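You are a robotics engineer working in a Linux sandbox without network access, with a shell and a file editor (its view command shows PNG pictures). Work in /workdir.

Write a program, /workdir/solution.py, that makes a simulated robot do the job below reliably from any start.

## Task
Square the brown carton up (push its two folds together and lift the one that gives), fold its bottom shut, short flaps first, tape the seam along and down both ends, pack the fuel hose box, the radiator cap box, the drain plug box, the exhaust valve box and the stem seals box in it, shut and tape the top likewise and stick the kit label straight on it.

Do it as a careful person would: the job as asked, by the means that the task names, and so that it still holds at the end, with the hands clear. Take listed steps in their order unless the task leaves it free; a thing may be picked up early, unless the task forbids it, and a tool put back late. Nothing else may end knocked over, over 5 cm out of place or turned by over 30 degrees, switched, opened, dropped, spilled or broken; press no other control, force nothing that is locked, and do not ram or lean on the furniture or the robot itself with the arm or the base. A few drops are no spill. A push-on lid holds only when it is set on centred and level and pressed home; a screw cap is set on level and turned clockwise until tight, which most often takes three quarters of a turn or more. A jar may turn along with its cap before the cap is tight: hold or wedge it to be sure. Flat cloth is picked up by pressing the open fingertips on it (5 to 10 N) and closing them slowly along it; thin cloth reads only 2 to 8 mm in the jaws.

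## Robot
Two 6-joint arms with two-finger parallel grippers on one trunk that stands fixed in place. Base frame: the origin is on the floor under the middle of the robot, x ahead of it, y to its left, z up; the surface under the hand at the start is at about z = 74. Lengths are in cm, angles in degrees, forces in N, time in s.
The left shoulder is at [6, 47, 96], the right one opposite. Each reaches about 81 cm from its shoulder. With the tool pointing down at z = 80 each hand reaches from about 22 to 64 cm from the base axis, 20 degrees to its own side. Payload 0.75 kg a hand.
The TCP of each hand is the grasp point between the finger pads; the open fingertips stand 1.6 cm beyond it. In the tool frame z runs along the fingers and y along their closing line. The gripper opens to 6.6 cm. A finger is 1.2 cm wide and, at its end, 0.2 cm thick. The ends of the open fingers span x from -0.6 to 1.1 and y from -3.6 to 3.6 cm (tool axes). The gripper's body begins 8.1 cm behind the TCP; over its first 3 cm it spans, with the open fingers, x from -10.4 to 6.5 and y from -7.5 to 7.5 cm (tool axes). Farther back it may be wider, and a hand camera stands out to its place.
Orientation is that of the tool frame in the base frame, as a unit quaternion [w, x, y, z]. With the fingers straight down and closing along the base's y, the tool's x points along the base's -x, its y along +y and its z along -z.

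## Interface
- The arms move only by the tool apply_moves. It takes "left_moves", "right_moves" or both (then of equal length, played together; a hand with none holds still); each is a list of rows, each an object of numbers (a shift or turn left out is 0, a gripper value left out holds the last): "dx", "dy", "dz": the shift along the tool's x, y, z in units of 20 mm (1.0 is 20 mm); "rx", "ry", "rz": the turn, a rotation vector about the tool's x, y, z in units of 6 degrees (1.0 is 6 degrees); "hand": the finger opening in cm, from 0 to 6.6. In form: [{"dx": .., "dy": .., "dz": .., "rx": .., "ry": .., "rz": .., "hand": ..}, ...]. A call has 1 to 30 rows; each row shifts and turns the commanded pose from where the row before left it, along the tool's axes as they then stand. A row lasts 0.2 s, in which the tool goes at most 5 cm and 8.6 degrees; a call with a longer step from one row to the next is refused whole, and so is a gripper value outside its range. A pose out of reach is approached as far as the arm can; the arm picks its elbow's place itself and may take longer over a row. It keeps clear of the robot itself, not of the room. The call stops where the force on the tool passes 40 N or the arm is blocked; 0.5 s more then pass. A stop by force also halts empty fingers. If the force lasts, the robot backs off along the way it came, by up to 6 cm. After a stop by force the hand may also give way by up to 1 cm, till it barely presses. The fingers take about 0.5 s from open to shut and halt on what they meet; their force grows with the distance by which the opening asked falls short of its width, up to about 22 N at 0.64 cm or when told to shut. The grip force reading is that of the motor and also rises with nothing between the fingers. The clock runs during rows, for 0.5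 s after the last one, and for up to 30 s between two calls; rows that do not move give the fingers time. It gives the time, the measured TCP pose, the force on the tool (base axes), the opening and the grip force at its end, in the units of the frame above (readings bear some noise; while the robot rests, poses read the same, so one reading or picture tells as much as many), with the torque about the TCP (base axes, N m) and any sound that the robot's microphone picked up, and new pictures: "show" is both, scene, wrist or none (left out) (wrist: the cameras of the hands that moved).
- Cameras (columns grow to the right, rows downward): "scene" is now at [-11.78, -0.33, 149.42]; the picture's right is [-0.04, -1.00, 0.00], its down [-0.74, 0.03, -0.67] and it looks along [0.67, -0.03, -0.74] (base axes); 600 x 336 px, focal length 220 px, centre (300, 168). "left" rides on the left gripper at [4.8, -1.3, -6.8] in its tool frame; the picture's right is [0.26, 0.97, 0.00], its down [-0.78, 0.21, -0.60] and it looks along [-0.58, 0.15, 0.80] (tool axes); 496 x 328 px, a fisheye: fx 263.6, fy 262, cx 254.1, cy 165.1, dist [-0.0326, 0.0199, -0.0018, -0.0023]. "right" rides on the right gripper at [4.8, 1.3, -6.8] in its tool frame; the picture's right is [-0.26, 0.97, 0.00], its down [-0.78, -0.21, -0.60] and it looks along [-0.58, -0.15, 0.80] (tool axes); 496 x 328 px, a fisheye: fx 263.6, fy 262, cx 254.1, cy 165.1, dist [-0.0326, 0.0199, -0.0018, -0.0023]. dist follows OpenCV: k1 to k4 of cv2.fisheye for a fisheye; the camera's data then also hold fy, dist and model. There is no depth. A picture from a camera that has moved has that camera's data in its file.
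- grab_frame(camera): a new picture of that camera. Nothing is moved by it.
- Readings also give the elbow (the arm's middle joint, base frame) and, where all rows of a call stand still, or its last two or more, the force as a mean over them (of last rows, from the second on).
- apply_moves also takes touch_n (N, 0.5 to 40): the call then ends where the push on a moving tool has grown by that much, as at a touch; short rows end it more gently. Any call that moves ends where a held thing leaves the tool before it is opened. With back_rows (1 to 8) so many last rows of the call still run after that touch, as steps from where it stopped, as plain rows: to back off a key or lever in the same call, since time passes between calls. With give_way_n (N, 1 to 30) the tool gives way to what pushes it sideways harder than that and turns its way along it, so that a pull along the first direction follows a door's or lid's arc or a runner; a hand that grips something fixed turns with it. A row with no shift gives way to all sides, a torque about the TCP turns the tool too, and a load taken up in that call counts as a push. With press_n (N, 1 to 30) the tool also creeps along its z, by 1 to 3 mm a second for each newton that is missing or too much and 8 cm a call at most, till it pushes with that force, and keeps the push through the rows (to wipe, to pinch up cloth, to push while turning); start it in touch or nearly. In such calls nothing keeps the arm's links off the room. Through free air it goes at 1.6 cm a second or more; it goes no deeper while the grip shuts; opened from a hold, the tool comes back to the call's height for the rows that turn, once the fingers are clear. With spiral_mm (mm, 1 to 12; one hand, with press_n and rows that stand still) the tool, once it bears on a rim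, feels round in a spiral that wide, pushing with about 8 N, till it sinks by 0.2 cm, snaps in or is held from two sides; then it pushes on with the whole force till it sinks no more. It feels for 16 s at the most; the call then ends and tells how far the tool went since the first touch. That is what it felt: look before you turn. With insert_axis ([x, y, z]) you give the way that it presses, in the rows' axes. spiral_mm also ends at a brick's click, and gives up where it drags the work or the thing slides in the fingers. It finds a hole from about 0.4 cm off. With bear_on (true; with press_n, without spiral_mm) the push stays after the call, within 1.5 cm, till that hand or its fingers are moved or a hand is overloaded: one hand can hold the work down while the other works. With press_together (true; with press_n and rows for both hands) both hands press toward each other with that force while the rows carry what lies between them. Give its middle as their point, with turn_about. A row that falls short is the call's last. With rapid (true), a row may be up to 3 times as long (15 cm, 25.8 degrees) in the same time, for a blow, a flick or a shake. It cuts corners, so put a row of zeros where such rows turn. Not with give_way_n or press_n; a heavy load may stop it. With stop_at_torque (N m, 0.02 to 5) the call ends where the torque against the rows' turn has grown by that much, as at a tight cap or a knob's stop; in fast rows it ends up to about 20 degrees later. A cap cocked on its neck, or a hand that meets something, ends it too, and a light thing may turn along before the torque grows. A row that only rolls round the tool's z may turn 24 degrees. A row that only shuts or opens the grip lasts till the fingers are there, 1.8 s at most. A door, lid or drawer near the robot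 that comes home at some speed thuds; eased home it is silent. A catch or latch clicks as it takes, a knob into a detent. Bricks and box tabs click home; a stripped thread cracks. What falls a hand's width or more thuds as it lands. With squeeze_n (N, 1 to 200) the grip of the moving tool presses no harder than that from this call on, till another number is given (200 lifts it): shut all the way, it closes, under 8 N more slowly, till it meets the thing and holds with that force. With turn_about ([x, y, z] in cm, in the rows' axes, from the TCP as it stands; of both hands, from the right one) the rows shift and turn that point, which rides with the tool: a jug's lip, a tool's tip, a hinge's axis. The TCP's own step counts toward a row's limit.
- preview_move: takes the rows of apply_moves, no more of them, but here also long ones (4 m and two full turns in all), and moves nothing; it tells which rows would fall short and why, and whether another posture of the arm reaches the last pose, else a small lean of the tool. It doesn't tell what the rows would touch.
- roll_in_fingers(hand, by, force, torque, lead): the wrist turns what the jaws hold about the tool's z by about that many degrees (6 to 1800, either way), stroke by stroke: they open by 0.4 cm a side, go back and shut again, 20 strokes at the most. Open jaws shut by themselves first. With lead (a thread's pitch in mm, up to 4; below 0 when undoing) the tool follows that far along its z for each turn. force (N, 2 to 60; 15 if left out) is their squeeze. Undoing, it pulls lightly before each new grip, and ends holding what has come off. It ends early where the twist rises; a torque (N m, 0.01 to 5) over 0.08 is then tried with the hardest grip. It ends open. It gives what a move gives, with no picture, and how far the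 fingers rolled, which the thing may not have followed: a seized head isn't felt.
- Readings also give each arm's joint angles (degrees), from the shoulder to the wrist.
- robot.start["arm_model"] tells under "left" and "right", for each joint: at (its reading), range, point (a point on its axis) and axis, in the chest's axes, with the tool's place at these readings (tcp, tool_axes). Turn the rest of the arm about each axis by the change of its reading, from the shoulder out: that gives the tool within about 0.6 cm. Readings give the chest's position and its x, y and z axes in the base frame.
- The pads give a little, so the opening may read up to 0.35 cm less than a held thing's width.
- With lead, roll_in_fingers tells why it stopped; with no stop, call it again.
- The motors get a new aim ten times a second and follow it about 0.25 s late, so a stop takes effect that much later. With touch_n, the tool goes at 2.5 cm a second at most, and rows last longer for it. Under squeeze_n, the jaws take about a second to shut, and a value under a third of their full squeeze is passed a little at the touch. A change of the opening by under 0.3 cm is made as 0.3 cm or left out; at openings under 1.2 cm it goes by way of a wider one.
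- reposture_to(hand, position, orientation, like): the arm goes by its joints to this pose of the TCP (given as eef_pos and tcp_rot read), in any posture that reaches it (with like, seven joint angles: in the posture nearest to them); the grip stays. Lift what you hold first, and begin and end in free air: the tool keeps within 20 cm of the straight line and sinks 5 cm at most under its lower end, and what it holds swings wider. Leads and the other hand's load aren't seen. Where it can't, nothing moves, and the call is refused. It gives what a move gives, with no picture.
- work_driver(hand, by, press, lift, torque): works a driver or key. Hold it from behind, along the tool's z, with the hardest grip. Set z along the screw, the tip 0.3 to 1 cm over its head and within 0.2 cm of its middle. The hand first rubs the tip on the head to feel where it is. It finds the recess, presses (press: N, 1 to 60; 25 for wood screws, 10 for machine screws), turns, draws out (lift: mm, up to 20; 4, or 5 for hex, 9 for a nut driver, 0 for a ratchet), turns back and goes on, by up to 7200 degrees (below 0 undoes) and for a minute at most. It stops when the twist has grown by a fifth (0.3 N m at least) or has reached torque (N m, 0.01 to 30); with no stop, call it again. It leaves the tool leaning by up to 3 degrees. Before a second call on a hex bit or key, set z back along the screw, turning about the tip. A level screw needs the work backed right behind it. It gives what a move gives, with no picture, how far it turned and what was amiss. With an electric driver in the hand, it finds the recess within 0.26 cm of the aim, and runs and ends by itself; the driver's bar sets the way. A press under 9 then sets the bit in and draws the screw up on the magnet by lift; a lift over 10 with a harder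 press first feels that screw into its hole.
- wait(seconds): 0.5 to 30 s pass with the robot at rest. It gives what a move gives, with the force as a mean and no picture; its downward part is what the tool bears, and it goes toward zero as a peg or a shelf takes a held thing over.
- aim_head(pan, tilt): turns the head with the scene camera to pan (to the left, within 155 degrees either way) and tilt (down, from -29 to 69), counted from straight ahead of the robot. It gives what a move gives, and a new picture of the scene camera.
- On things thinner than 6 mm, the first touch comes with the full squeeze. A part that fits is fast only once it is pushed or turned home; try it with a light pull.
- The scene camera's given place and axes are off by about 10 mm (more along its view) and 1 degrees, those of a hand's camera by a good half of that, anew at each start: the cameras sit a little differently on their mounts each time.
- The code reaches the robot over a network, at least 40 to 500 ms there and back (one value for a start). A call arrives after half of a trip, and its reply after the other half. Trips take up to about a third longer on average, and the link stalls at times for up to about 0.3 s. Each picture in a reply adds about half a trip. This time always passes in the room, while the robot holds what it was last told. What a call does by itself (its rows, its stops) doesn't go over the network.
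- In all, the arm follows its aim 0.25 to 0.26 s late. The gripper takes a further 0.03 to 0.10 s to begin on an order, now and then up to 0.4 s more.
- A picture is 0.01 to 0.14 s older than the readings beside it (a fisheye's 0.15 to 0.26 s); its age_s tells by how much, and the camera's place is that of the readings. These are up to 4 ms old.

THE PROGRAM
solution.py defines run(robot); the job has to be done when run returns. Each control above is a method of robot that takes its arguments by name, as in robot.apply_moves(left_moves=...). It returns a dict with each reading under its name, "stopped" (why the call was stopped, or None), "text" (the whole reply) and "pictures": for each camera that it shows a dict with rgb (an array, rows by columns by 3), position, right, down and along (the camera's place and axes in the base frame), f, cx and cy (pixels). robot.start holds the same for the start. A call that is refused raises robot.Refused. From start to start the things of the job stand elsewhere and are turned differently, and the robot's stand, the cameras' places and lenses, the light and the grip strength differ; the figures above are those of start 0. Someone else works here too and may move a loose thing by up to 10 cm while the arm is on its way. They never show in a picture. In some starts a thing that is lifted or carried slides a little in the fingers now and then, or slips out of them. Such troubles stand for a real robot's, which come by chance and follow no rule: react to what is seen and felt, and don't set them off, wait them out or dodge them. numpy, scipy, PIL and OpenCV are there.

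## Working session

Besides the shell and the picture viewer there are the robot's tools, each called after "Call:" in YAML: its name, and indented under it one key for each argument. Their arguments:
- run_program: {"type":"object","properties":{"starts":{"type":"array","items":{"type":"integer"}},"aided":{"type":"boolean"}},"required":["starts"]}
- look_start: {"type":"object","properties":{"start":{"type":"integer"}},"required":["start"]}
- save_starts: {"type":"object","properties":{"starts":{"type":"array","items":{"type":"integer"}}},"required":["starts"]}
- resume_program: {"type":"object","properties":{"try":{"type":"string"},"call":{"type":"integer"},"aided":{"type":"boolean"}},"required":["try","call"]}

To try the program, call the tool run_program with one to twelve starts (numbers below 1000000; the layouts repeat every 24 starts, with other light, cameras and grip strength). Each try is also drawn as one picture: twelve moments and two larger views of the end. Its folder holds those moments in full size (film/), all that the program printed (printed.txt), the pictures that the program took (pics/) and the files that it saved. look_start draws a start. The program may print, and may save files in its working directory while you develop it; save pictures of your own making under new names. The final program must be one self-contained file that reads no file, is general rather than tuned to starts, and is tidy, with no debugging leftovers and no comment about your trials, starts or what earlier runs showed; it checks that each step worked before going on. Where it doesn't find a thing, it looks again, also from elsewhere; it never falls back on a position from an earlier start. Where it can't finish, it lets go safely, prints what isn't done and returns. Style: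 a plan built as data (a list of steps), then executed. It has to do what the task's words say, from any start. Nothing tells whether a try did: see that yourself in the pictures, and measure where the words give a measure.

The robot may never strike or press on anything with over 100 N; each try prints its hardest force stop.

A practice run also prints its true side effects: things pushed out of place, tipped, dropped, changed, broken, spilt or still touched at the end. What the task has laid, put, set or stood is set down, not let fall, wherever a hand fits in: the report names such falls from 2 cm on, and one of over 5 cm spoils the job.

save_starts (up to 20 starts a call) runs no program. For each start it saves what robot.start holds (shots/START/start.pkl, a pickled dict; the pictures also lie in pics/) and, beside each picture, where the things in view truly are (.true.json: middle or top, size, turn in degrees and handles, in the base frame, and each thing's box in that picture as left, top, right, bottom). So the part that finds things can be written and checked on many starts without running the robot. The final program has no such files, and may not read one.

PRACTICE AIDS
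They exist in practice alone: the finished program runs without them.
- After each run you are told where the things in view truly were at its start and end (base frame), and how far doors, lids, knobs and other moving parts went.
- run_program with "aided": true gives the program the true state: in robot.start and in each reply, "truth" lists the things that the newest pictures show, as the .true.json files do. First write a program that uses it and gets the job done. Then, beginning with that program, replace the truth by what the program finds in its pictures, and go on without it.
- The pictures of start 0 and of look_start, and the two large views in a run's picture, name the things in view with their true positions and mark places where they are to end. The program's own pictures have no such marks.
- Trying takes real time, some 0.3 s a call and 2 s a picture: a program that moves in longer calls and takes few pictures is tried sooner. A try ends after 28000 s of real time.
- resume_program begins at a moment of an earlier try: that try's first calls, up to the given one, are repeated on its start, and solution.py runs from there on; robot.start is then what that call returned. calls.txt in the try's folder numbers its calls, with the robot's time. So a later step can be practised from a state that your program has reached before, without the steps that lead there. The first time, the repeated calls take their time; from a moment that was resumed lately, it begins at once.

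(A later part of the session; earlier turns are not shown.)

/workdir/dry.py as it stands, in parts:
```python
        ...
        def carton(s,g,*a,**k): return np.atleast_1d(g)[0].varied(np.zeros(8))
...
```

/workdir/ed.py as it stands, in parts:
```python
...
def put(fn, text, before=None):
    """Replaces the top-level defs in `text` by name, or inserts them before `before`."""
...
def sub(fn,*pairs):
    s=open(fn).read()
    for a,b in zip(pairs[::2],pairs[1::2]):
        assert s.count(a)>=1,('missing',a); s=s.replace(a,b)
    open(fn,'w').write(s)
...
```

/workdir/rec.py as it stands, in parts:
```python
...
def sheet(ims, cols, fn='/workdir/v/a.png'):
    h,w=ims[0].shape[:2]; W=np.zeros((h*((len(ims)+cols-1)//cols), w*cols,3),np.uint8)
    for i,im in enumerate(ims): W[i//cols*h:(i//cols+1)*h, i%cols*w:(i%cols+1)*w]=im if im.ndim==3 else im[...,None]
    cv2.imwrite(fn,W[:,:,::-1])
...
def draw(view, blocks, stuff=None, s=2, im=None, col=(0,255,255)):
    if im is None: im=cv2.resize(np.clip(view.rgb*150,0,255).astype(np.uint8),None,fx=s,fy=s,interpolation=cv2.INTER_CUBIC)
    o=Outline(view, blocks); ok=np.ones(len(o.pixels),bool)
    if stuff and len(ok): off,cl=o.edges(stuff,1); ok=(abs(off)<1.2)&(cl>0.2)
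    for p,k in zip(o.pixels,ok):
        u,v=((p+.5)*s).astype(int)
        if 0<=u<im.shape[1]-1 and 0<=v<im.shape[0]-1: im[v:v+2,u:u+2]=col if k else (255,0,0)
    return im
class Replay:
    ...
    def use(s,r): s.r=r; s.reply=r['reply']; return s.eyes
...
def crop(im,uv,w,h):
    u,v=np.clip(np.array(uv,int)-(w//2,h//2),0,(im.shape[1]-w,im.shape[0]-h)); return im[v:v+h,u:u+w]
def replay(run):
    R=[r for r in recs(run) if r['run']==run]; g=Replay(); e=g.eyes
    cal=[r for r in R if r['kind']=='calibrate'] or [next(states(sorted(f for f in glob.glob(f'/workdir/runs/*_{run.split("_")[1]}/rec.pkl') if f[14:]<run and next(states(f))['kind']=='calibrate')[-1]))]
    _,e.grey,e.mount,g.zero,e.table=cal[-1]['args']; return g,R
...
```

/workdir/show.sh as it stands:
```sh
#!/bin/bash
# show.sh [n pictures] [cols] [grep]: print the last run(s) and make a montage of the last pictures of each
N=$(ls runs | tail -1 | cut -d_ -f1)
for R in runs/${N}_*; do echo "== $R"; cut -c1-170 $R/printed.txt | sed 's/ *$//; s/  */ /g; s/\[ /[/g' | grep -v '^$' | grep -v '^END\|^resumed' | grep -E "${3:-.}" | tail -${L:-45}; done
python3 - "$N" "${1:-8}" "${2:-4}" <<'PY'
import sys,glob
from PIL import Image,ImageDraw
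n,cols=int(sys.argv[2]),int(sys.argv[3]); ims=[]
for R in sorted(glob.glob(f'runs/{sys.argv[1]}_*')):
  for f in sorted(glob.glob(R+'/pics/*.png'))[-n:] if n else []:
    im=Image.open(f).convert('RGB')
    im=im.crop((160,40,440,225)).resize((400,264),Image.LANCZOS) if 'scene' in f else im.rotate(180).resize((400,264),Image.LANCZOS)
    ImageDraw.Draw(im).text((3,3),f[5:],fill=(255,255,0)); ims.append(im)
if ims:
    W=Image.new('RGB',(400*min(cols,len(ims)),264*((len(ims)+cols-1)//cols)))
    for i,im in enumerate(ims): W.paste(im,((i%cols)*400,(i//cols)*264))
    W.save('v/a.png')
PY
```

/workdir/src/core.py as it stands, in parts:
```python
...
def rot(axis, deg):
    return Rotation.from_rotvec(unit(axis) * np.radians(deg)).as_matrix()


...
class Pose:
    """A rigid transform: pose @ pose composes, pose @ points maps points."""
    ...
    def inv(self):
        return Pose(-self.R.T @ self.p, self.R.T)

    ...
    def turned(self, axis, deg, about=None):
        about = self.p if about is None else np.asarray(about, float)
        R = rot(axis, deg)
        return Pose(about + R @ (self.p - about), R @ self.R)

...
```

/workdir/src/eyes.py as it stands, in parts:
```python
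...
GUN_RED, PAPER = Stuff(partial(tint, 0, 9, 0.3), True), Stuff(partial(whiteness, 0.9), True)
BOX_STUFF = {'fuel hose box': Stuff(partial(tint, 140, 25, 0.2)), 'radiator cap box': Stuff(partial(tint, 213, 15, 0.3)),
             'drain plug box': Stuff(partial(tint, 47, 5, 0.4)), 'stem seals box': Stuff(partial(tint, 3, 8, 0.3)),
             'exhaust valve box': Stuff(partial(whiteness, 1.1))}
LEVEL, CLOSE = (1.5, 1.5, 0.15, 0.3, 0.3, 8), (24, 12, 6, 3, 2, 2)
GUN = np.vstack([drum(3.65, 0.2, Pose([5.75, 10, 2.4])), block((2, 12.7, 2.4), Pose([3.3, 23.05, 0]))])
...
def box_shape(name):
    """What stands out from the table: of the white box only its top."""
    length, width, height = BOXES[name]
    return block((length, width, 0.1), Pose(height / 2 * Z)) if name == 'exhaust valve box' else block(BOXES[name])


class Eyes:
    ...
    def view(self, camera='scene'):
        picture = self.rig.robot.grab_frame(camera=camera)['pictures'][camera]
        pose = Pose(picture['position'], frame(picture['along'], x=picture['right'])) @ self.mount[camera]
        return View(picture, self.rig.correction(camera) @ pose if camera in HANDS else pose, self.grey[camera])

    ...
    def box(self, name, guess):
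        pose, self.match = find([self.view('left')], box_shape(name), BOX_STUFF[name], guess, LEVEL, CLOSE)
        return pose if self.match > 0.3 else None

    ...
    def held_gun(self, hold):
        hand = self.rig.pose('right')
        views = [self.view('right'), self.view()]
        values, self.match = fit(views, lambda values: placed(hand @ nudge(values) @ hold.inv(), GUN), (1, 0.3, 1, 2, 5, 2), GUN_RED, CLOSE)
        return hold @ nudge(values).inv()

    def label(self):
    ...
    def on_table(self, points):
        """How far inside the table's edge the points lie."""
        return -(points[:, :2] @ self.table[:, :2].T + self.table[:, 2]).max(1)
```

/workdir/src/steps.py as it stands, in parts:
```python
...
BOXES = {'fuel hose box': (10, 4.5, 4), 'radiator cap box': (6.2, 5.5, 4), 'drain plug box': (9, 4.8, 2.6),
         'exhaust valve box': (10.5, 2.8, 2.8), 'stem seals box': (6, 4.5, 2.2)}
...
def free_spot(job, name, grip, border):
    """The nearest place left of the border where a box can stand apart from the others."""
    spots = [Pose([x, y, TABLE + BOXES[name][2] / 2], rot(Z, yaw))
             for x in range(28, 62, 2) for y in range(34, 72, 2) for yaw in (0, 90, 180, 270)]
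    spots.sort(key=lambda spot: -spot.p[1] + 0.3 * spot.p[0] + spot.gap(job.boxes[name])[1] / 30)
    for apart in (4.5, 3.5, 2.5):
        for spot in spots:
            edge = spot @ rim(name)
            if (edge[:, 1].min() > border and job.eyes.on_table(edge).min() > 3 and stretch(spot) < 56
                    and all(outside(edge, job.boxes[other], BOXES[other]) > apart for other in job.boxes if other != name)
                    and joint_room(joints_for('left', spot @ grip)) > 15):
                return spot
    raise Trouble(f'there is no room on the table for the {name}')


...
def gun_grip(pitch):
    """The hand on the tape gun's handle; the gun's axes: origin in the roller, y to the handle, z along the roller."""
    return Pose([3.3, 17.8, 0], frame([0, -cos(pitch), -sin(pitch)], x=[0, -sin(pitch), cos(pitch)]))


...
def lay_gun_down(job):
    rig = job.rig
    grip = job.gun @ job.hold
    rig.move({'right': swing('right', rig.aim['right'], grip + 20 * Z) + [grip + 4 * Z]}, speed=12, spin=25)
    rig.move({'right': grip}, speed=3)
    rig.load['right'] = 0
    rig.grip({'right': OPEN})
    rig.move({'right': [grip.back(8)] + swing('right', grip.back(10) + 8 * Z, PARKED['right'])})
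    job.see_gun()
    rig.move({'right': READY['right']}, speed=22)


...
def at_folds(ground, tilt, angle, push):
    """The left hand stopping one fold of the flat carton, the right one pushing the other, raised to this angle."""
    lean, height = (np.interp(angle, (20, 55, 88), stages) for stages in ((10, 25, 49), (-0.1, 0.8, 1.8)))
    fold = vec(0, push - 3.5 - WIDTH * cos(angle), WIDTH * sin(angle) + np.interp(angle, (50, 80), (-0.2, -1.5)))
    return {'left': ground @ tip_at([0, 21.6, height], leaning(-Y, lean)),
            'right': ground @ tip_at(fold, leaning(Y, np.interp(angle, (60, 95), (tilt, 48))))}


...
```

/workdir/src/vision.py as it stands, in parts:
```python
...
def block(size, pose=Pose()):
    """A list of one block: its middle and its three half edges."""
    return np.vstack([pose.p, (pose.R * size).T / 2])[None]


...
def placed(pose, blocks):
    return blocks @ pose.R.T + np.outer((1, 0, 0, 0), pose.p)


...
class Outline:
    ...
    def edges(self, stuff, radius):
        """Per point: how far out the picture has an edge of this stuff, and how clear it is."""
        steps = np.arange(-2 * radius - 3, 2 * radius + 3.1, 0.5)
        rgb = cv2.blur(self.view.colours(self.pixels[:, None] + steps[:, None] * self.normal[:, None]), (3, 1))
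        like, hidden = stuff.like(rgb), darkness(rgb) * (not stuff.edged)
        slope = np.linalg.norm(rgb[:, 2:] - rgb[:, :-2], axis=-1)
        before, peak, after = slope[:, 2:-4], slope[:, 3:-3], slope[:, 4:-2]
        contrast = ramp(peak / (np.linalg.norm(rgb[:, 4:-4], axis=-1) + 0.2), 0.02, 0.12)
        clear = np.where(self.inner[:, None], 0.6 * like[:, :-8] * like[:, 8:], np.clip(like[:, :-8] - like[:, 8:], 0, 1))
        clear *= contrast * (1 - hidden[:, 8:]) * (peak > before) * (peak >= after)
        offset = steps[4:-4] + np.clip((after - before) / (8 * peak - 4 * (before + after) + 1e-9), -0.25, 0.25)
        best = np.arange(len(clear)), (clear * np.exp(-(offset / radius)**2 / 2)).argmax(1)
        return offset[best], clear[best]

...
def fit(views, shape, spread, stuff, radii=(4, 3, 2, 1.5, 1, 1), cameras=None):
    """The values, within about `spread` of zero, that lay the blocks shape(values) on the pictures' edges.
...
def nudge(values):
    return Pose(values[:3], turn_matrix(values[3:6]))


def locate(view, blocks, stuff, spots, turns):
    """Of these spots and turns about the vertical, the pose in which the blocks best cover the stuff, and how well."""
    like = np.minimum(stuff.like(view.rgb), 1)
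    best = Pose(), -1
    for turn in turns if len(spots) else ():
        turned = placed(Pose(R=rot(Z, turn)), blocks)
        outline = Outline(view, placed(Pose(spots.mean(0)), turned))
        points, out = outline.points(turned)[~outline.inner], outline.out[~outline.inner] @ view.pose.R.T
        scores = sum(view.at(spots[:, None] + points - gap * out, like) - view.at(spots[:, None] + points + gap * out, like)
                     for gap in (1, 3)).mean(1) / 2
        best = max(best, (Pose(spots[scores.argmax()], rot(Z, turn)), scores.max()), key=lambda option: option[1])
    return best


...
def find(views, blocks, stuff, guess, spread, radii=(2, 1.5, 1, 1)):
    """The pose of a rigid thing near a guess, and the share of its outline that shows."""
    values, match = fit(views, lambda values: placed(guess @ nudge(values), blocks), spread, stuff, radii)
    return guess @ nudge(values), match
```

```bash
cd /workdir && L=50 ./show.sh 0 | cut -c1-150
```

```text
== runs/084_start0
 break_open:1036 l e [-0. 0.2 0.3] F [-1 0 5] w6.6 r e [1. -1.3 0.8] F [-6 -16 18] w3.6
 break_open:1036 l e [0.1 0.4 0.2] F [0 3 11] w6.6 r e [0.6 -0.2 0.8] F [-2 -6 11] w3.5
 break_open:1036 l e [0.6 1.2 0.3] F [1 12 16] w6.6 r e [1.3 -1.3 0.8] F [-4 -16 14] w3.5
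 T: p [42.5 5.8 81.9] yaw 90 tilt 90 sq 60 B[] T[] EYE [1. 0. -0.3 1.7 -1.7 0. 0. 0. 0. ] 128.32
 break_open:1040 l e [0.3 0.8 -0. ] F [1 8 0] w6.6 r e [0.6 -0.2 1.9] F [-7 -12 12] w3.5
 T: p [42.5 2.4 78.8] yaw 91 tilt 90 sq 32 B[] T[] EYE [0.7 -0. 0.1 0.1 0.4 0. -0. -0. -0.1] 166.36
@121 t251 push its folds together
 T: p [42.5 2.4 78.9] yaw 91 tilt 90 sq 32 B[] T[] EYE [0.8 -0. 0. 0.1 -0. 0. 0. 0. 0. ] 68.36
 stand_up:1073 l e [0.3 0.3 1.3] F [-6 9 5] w0.3
 T: p [36.3 2.8 87.6] yaw 90 tilt 180 sq 44 B[] T[] EYE [0.8 -0.1 0.1 0.1 0.5 -2.8 -1.9 3.5 2.9] 209.13
@134 t274 stand it on its head
 T: p [36.3 2.8 87.6] yaw 90 tilt 180 sq 44 B[] T[] EYE [0.9 -0.1 0.1 0.1 0.3 -3.2 -2.1 3.7 3.1] 202.03
 T: p [36.5 3.4 87.6] yaw 89 tilt 180 sq 86 B[] T[] EYE [0.7 0. 0.1 0.2 0.6 -2.4 -0.1 2.2 0.8] 183.49
@148 t297 square it up
 T: p [36.5 3.4 87.6] yaw 89 tilt 180 sq 86 B[] T[] EYE [0.7 -0. 0.1 0.5 0.1 -2.7 -0.1 2.5 0.7] 184.22
 T: p [36.5 3.4 87.6] yaw 89 tilt 180 sq 86 B[] T[] EYE [0.7 -0. 0.1 0.6 0. -2.8 -0.1 2.5 0.5] 169.95
 T: p [35.4 -4.6 87.6] yaw 145 tilt 180 sq 85 B[] T[]
@164 t318 turn it for taping
 T: p [35.4 -4.6 87.6] yaw 145 tilt 180 sq 85 B[] T[]
 fold_short_flaps:1121 l e [0.4 -0.2 1.1] F [0 3 4] w6.6 r e [0.1 0.2 1.6] F [5 4 6] w6.6
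 fold_short_flaps:1122 l e [0.1 -0.2 0.7] F [1 -2 5] w6.6 r e [0.1 0.4 1.1] F [6 5 4] w6.6
 fold_short_flaps:1124 l e [-0.1 -0.2 0.3] F [-2 1 4] w1.5 r e [0.5 -0.3 0.9] F [3 -2 -1] w1.5
 fold_short_flaps:1125 l e [-0. -0.1 0.2] F [0 -1 2] w6.6 r e [0.1 0.1 0.9] F [1 0 0] w6.6
 T: p [34.7 -4.8 87.6] yaw 148 tilt 180 sq 88 B[r101 l100] T[]
@177 t341 fold the short bottom flaps
 push_long_flaps:1409 l e [0.7 0.2 1. ] F [4 0 8] w3.0 r e [0.1 0.1 0.7] F [0 0 6] w3.0
 push_long_flaps:1410 l e [0.1 -0.5 2.2] F [2 -1 16] w3.0 r e [0.3 0.5 2.1] F [0 1 16] w2.9
 T: p [34.5 -5. 87.6] yaw 152 tilt 180 sq 88 B[f90 b90 l90] T[f3]
@183 t352 fold the long bottom flaps
 hold_seam:1432 l e [0.2 -0.1 1.7] F [-3 5 17] w6.6
 hold_seam:1432 l e [0.2 -0.2 2.5] F [-4 7 22] w6.6
 T: p [34.3 -5.2 87.6] yaw 152 tilt 180 sq 88 B[f90 b90 l90] T[f5]
@191 t368 hold the bottom shut
@198 t394 take the tape gun
 gun at [-17.6 -6.2 3.9] eye [-0.6 2.6 -0.1] hold [3.4 18. 0.7] -43 0.37
 gun at [-16.2 -3.1 -4.9] eye [-0.9 1. 0.1] hold [3.4 18.2 0.3] -35 0.55
 tape_seam:1221 r e [-0. 0.1 -0.4] F [8 4 0] w2.2 heard: rip
 gun at [-10.9 -0.9 1.9] eye [-0.7 0.5 0.9] hold [3.4 18. -0.1] -33 0.64
 tape_seam:1223 r e [-0.1 -0.3 1.4] F [5 4 8] w2.2 heard: rip, rip
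 tape_seam:1226 l e [-0. -0.6 2.6] F [2 -2 18] w3.0
 tape_seam:1227 r e [-0.3 0.1 0. ] F [3 -10 -6] w2.2 heard: rip, rip, rip
 gun at [17.5 0.1 1.2] eye [-0.2 0.1 0.2] hold [3.3 18.2 -0.1] -34 0.64
 tape_seam:1229 r e [-1.2 0.2 -0.3] F [-6 4 -1] w2.3 heard: snap, rip
 tape_seam:1230 r e [-0.1 0.1 0. ] F [0 -3 -9] w2.2 heard: snap
 gun at [-10.9 11.9 7.6] eye [-0.9 -0.3 0.8] hold [3.3 18.1 -0.1] -31 0.4
 T: p [34.4 -5.2 87.6] yaw 152 tilt 180 sq 88 B[f90 b90 l90] T[]
@223 t440 tape the bottom
 lay_gun_down:1241 r e [0. -0.1 1. ] F [-14 10 31] w2.2
 !! stop at call 227 row 2 (right hand): the force on the tool passed its limit at 40
TROUBLE a move was stopped: stopped in row 2 (right hand): the force on the tool passed its limit at 40 N (the readings are from after the stop); the 
== runs/084_start1
cal 0.45 [-0. 0.2 -0.1]
@40 t86 look over the table
 EYE boxes fuel hose [-1.5 -1.9 0. -19.8] [0.6 0.6]
 EYE boxes fuel hose [-1.5 -2. 0. -20. ] [0.6 0.5]
 EYE boxes fuel hose [-1.5 -2. 0. -20.3] [0.6 0.5]
 EYE boxes fuel hose [-1.5 -2. 0. -20.2] [0.6 0.5]
@85 t193 make room
 T: p [43.4 -12.8 74.7] yaw 76 tilt 90 sq 2 B[] T[]
 slide_flat:1008 l e [0. -0.1 1.1] F [0 4 14] w6.6 r e [0.1 0.1 1. ] F [-5 -6 22] w6.6
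 slide_flat:1009 l e [0.3 -0.6 1.2] F [4 -5 5] w6.6 r e [0.5 -0.3 1. ] F [-6 -8 11] w6.6
 T: p [44.5 -3.2 74.7] yaw 88 tilt 90 sq 2 B[] T[]
@95 t206 slide the flat carton within reach
 T: p [44.5 -3.3 74.7] yaw 88 tilt 90 sq 2 B[] T[]
 !! stop at call 101 row 4 (right hand): the force on the tool passed its limit at 43
TROUBLE a move was stopped: stopped in row 4 (right hand): the force on the tool passed its limit at 43 N (the readings are from after the stop); the 
== runs/084_start2
cal 0.49 [0.2 -0.2 -0.1]
@40 t87 look over the table
 EYE boxes stem seal [0. -0.5 0. -9.5] [0.4 0.4]
@96 t227 make room
 T: p [46.2 -5.2 74.7] yaw 84 tilt 90 sq 2 B[] T[]
 slide_flat:1008 l e [0.1 -0. 1. ] F [0 4 11] w6.6 r e [-0. 0.1 0.9] F [-6 -6 18] w6.6
 slide_flat:1009 l e [0.3 -0.3 1. ] F [5 -5 2] w6.6 r e [0.7 -0.2 1. ] F [-2 -7 9] w6.6
 T: p [44.3 -0.9 74.7] yaw 89 tilt 90 sq 2 B[] T[]
@106 t238 slide the flat carton within reach
 T: p [44.3 -0.9 74.7] yaw 89 tilt 90 sq 2 B[] T[]
 !! stop at call 112 row 4 (right hand): the force on the tool passed its limit at 44
TROUBLE a move was stopped: stopped in row 4 (right hand): the force on the tool passed its limit at 44 N (the readings are from after the stop); the 
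== runs/084_start3
cal 0.42 [0.4 0.3 -0.1]
 EYE label [0.7 0.7 0. -0.4] 0.85
@40 t93 look over the table
 EYE box drain plu [0.3 0.8 -0. 0.7] 0.68
@82 t210 make room
 T: p [40.8 -7.8 74.7] yaw 104 tilt 90 sq 2 B[] T[] EYE [0.7 0.4 -0.1 1. -0. 0. 0. 0. 0. ] 145.26
 slide_flat:1008 l e [0. -0.2 0.8] F [-5 8 14] w6.6 r e [0.2 -0. 1.1] F [-12 -9 20] w6.6
 slide_flat:1009 l e [0.3 -0.5 0.8] F [-3 2 10] w6.6 r e [0.9 -0.5 1.2] F [1 -8 15] w6.6
 T: p [43.6 -2.4 74.7] yaw 89 tilt 90 sq 2 B[] T[]
@92 t223 slide the flat carton within reach
 T: p [43.6 -2.4 74.7] yaw 89 tilt 90 sq 2 B[] T[]
 !! stop at call 98 row 4 (right hand): the force on the tool passed its limit at 43
TROUBLE a move was stopped: stopped in row 4 (right hand): the force on the tool passed its limit at 43 N (the readings are from after the stop); the 
```

```bash
cd /workdir && ls runs/084_start1/film | head -20; tail -5 runs/084_start1/calls.txt | cut -c1-300; grep -n "cal\|EYE" runs/084_start0/printed.txt | head -12 | cut -c1-130
```

```text
00_0s.png
01_7s.png
02_28s.png
03_56s.png
04_78s.png
05_87s.png
06_102s.png
07_121s.png
08_141s.png
09_176s.png
10_197s.png
11_216s.png
99 210.0 s grab_frame
100 212.0 s apply_moves
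101 213.8 s apply_moves
102 214.7 s reposture_to
103 215.6 s reposture_to
1:cal 0.38 [ 0.9 -0.1 -0.1]
2:   EYE label  [ 0.9 -0.2  0.  -0.1] 0.91
4:   EYE box drain plu [ 0.7 -0.4 -0.1 -0.1] 0.79
5:   EYE box radiator  [ 0.9 -0.3 -0.1 -0.6] 0.8
6:   EYE boxes radiator  [  0.1  -0.6   0.  -69.7] [0.6 0.6]
7:   EYE box stem seal [ 1.  -0.3 -0.1 -0.6] 0.88
8:   EYE boxes radiator  [  0.1  -0.7   0.  -69.9] [0.6 0.6]
9:   EYE box exhaust v [ 0.7 -0.4 -0.1 -0.2] 0.74
10:   EYE boxes radiator  [  0.1  -0.7   0.  -69.9] [0.7 0.6]
11:   EYE box exhaust v [ 0.8 -0.2 -0.1  0.3] 0.72
12:   EYE boxes radiator  [  0.1  -0.7   0.  -69.9] [0.7 0.6]
14:     T: p [28.7 -5.2 74.7] yaw 94 tilt 90 sq 2 B[] T[] EYE [ 0.8 -0.  -0.1  0.3  0.   0.   0.   0.  -0. ] 39.61
```

View /workdir/runs/084_start1/film.png

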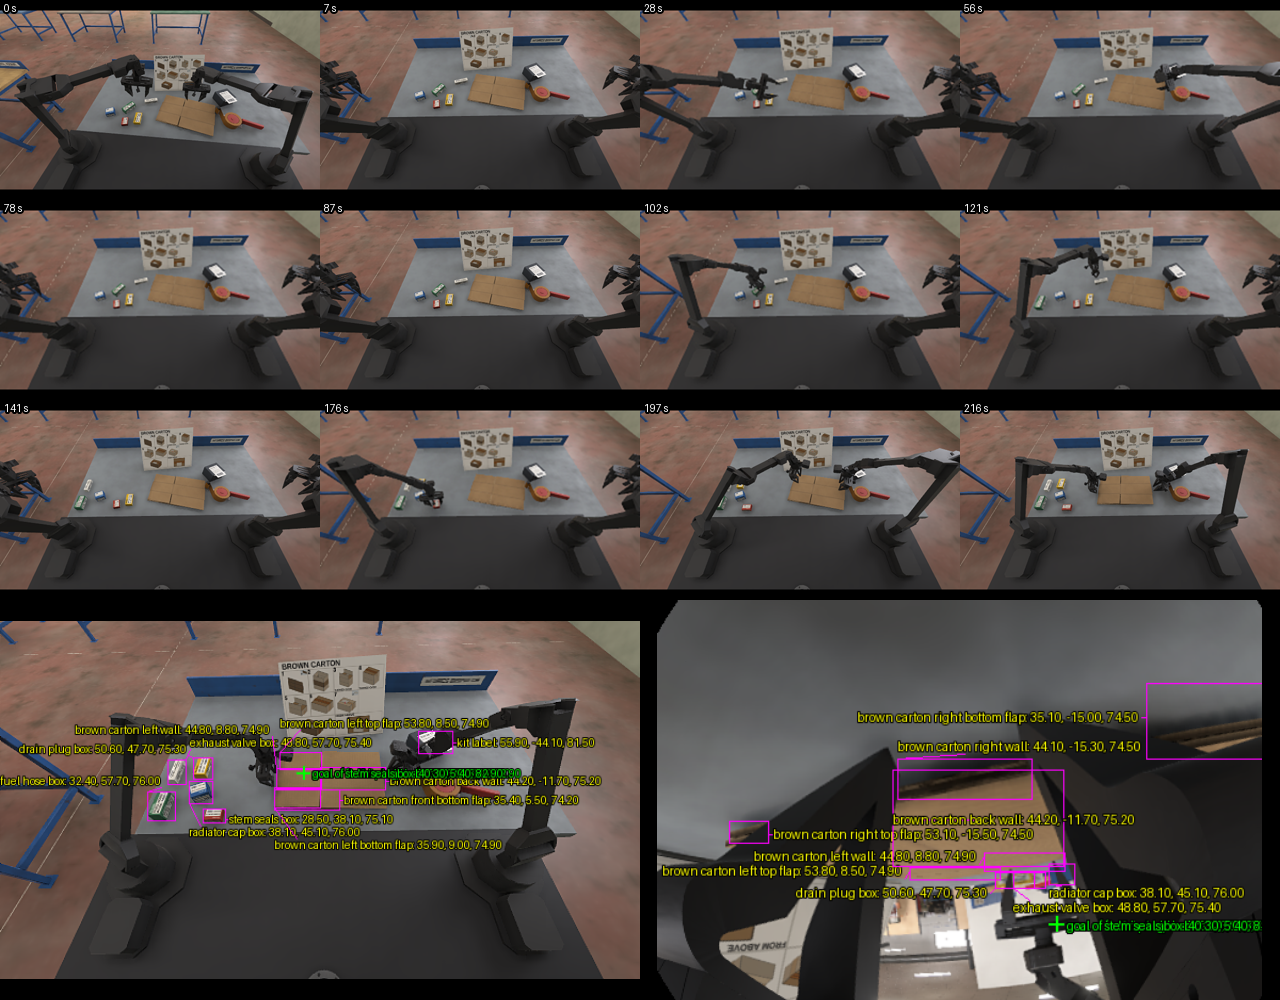

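```bash
cd /workdir && cat t.py | head -20; cat tb.py; cat > t3.py <<'E'
from rec import *
ims=[]
for run,k in (('084_start0',-1),('084_start1',-1)):
    g,R=replay(run); r=[r for r in R if r['kind']=='boxes'][k]; e=g.use(r); v=e.view()
    im=None
    for n,P in r['res'].items(): im=draw(v,block(BOXES[n],P),None,5,im)
    ims.append(crop(im,(5*170,5*140),600,500))
sheet(ims,2)
E
python3 t3.py
```

```text
import sys,glob,pickle
ns={'__name__':'sol'}; exec(compile(open('/workdir/solution.py').read(),'solution.py','exec'),ns); globals().update({k:v for k,v in ns.items() if k[0]!='_'})
from rec import *
import time
for run in names(*sys.argv[1:]):
    old=run<'083'; g,R=(old_replay if old else replay)(run); E=[]; t0=time.time()
    for r in R:
        e=g.use(r); g.truth=r['truth']
        if old: e.table=np.array([[0,1,-60.],[1,0,-68]])
        if r['kind']=='boxes':
            N=r['arg'] if old else r['args'][0]; f=e.boxes(N) or {}
            for n in N:
                d=perr(f.get(n),true_pose(g,n))
                if d is None or (abs(d)>[1.2,1.2,1,8]).any(): print(run,r['n'],n,d)
                else: E.append(d)
    if E: print(run,len(E),np.mean(E,0),np.std(E,0),round(time.time()-t0))
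```

View /workdir/v/a.png

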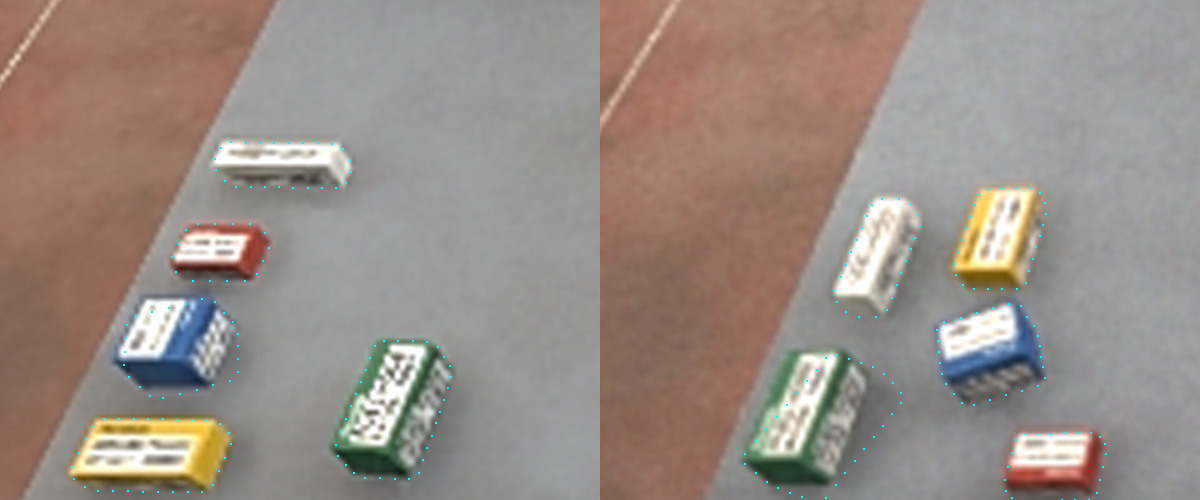

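```bash
cd /workdir && cat > e.py <<'E'
from ed import *
EY='/workdir/src/eyes.py'
sub(S,"((10, 25, 49), (-0.1, 0.8, 1.8))","((10, 25, 49), (0.15, 0.8, 1.8))",
 "np.interp(angle, (50, 80), (-0.2, -1.5))","np.interp(angle, (0, 50, 80), (0.45, 0, -1.2))",
 "    grip = job.gun @ job.hold\n","    grip = job.gun @ Pose(job.hold.p, gun_grip(55).R)\n",
 "job.eyes.on_table(edge).min() > 3 and","job.eyes.on_table(edge).min() > 1.5 + BOXES[name][2] and")
sub(EY,"""        pose, self.match = find([self.view('left')], box_shape(name), BOX_STUFF[name], guess, LEVEL, CLOSE)
""","""        views = [self.view('left')]
        pose, self.match = best(find(views, box_shape(name), BOX_STUFF[name], guess.turned(Z, turn), LEVEL, CLOSE) for turn in (0, 30, -30, 90))
""",
"""        values, self.match = fit(views, lambda values: placed(hand @ nudge(values) @ hold.inv(), GUN), (1, 0.3, 1, 2, 5, 2), GUN_RED, CLOSE)
        return hold @ nudge(values).inv()
""","""        jaws, self.match = best(find(views, placed(hold.inv(), GUN), GUN_RED, hand @ Pose(R=rot(Y, droop)), (1, 0.3, 1, 2, 8, 2), CLOSE)
                                for droop in (0, 15, -15))
        return hold @ jaws.inv() @ hand
""")
V='/workdir/src/vision.py'
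put(V,'''
def best(options):
    """Of (thing, score) pairs, the one with the highest score."""
    return max(options, key=lambda option: option[1])
''','def locate')
sub(V,"    best = Pose(), -1\n","    options = [(Pose(), -1)]\n","        best = max(best, (Pose(spots[scores.argmax()], rot(Z, turn)), scores.max()), key=lambda option: option[1])\n    return best","        options.append((Pose(spots[scores.argmax()], rot(Z, turn)), scores.max()))\n    return best(options)",
"        best = np.arange(len(clear)),","        pick = np.arange(len(clear)),","offset[best], clear[best]","offset[pick], clear[pick]")
E
python3 e.py && cat >> ed.py <<'E'
EY='/workdir/src/eyes.py'; V='/workdir/src/vision.py'; K='/workdir/src/carton.py'; D='/workdir/src/dbg.py'; ET='/workdir/src/eyes_true.py'
E
cat dry.py; ./b.sh && ./dry.py 083; ./pic.sh 084_start0 3 -6 -5 -4 -3 -2 -1
```

```text
#!/usr/bin/env python3
# dry.py RUN CALL: kinematic dry run of solution.py from a mark; the eyes return what is expected
from t import *
import t,io,contextlib
ns=t.ns; picklable()
def dry(run,call=None):
    E=list(states(run+'/state3.pkl')); e=[e for e in E if e[1]==call][-1] if call else E[0]
    job=pickle.loads(e[4]); rig=job.rig
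    class Fake:
        Refused=ValueError
        def __init__(s): s.P=dict(rig.sent); s.q={h:joints_for(h,s.P[h]) for h in HANDS}; s.w={h:2.0 for h in HANDS}; s.room=(99,); s.start=s.r(); s.t=0
        def r(s):
            d={'clock':0,'stopped':None,'text':'clock'}
            for h in HANDS:
                q=joints_for(h,s.P[h],s.q[h]); s.q[h]=s.q[h] if q is None else q
                P=(pose_for(h,s.q[h]+rig.zero[h])@pose_for(h,s.q[h]).inv()).inv()@rig.aim[h]; x,y,z,w=Rotation.from_matrix(P.R).as_quat()
                d.update({h+'_eef_pos':P.p,h+'_tcp_rot':[w,x,y,z],h+'_joint angles':np.insert(s.q[h],2,0),h+'_force':[0,0,0],h+'_torque':[0,0,0],h+'_gripper_width':s.w[h]})
            return d
        def apply_moves(s,**k):
            at=[f'{l.name}:{l.lineno}' for l in traceback.extract_stack() if l.filename=='solution.py' and l.name not in('call','move','_traced','_traced2','grip','approach','press','roll')][-1]
            s.t+=0.8+0.2*len(k.get('left_moves') or k['right_moves'])
            for h in HANDS:
                for r in k.get(h+'_moves',[]):
                    s.P[h]=s.P[h]@Pose(2*vec(r['dx'],r['dy'],r['dz']),turn_matrix(6*vec(r['rx'],r['ry'],r['rz']))); q=joints_for(h,s.P[h],s.q[h]); s.q[h]=s.q[h] if q is None else q
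                    s.room=min(s.room,(round(joint_room(s.q[h])),h,at,s.q[h].round().tolist()))
            return s.r()
        def reposture_to(s,hand,position,orientation,like):
            w,x,y,z=orientation; s.P[hand]=Pose(position,Rotation.from_quat([x,y,z,w]).as_matrix()); s.q[hand]=np.delete(like,2); return s.r()
        def __getattr__(s,n): return lambda **k: s.r()
    f=Fake(); rig.robot=Spy(f); ns['require']=lambda *a:0; ns['holds_gun']=ns['holds_card']=lambda *a:True; real=job.eyes
    class Blind:
        held_gun=near_gun=near_label=held_label=laid_label=lambda s,g,*a: g
        on_table=staticmethod(real.on_table)
        def carton(s,g,*a,**k): return np.atleast_1d(g)[0].varied(np.zeros(8))
        def box(s,n,g,*a): f.w['left']=BOXES[n][1]; s.n=n; return g
        def boxes(s,n):
            if traceback.extract_stack()[-6].name=='draw_near': job.boxes[s.n]=Pose([50,20,job.boxes[s.n].p[2]])
            return job.boxes
        def gun(s): return job.gun
        def label(s): return job.label
        def __getattr__(s,n): return lambda *a,**k: True
    spot=ns['free_spot']
    def fs(job,name,*a): job.boxes[name]=spot(job,name,*a); return job.boxes[name]
    ns['free_spot']=fs; job.eyes=Blind(); job.boxes={n:job.boxes.get(n) or Pose([40,50,76]) for n in (job.boxes if call else BOXES)}; step=e[2]; todo=[]
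    while step<len(PLAN) and not PLAN[step][0].startswith(UNTIL): todo.append(PLAN[step]); step+=1
    try:
      for name,action,*args in todo+[('extra',extra)]:
        f.room=(99,)
        with contextlib.redirect_stdout(io.StringIO()): action(job,*args)
        if f.room[0]<5: print(name,*f.room)
      print('dry ok',run[-10:],round(f.t))
    except Trouble as x:
        print('DRY FAIL',run[-10:],name,x,[f'{l.name}:{l.lineno} {l.line[:70]}' for l in traceback.extract_tb(x.__traceback__) if l.filename=='solution.py' and l.name not in('move','_command','_traced','_traced2','in_step','swing')])
    ns['free_spot']=spot
for run in sorted(glob.glob(f'/workdir/runs/{sys.argv[1]}'+('' if 'start' in sys.argv[1] else '*'))): dry(run,*map(int,sys.argv[2:]))
dry ok 083_start0 771
dry ok 083_start1 741
dry ok 083_start2 770
dry ok 083_start3 734
```

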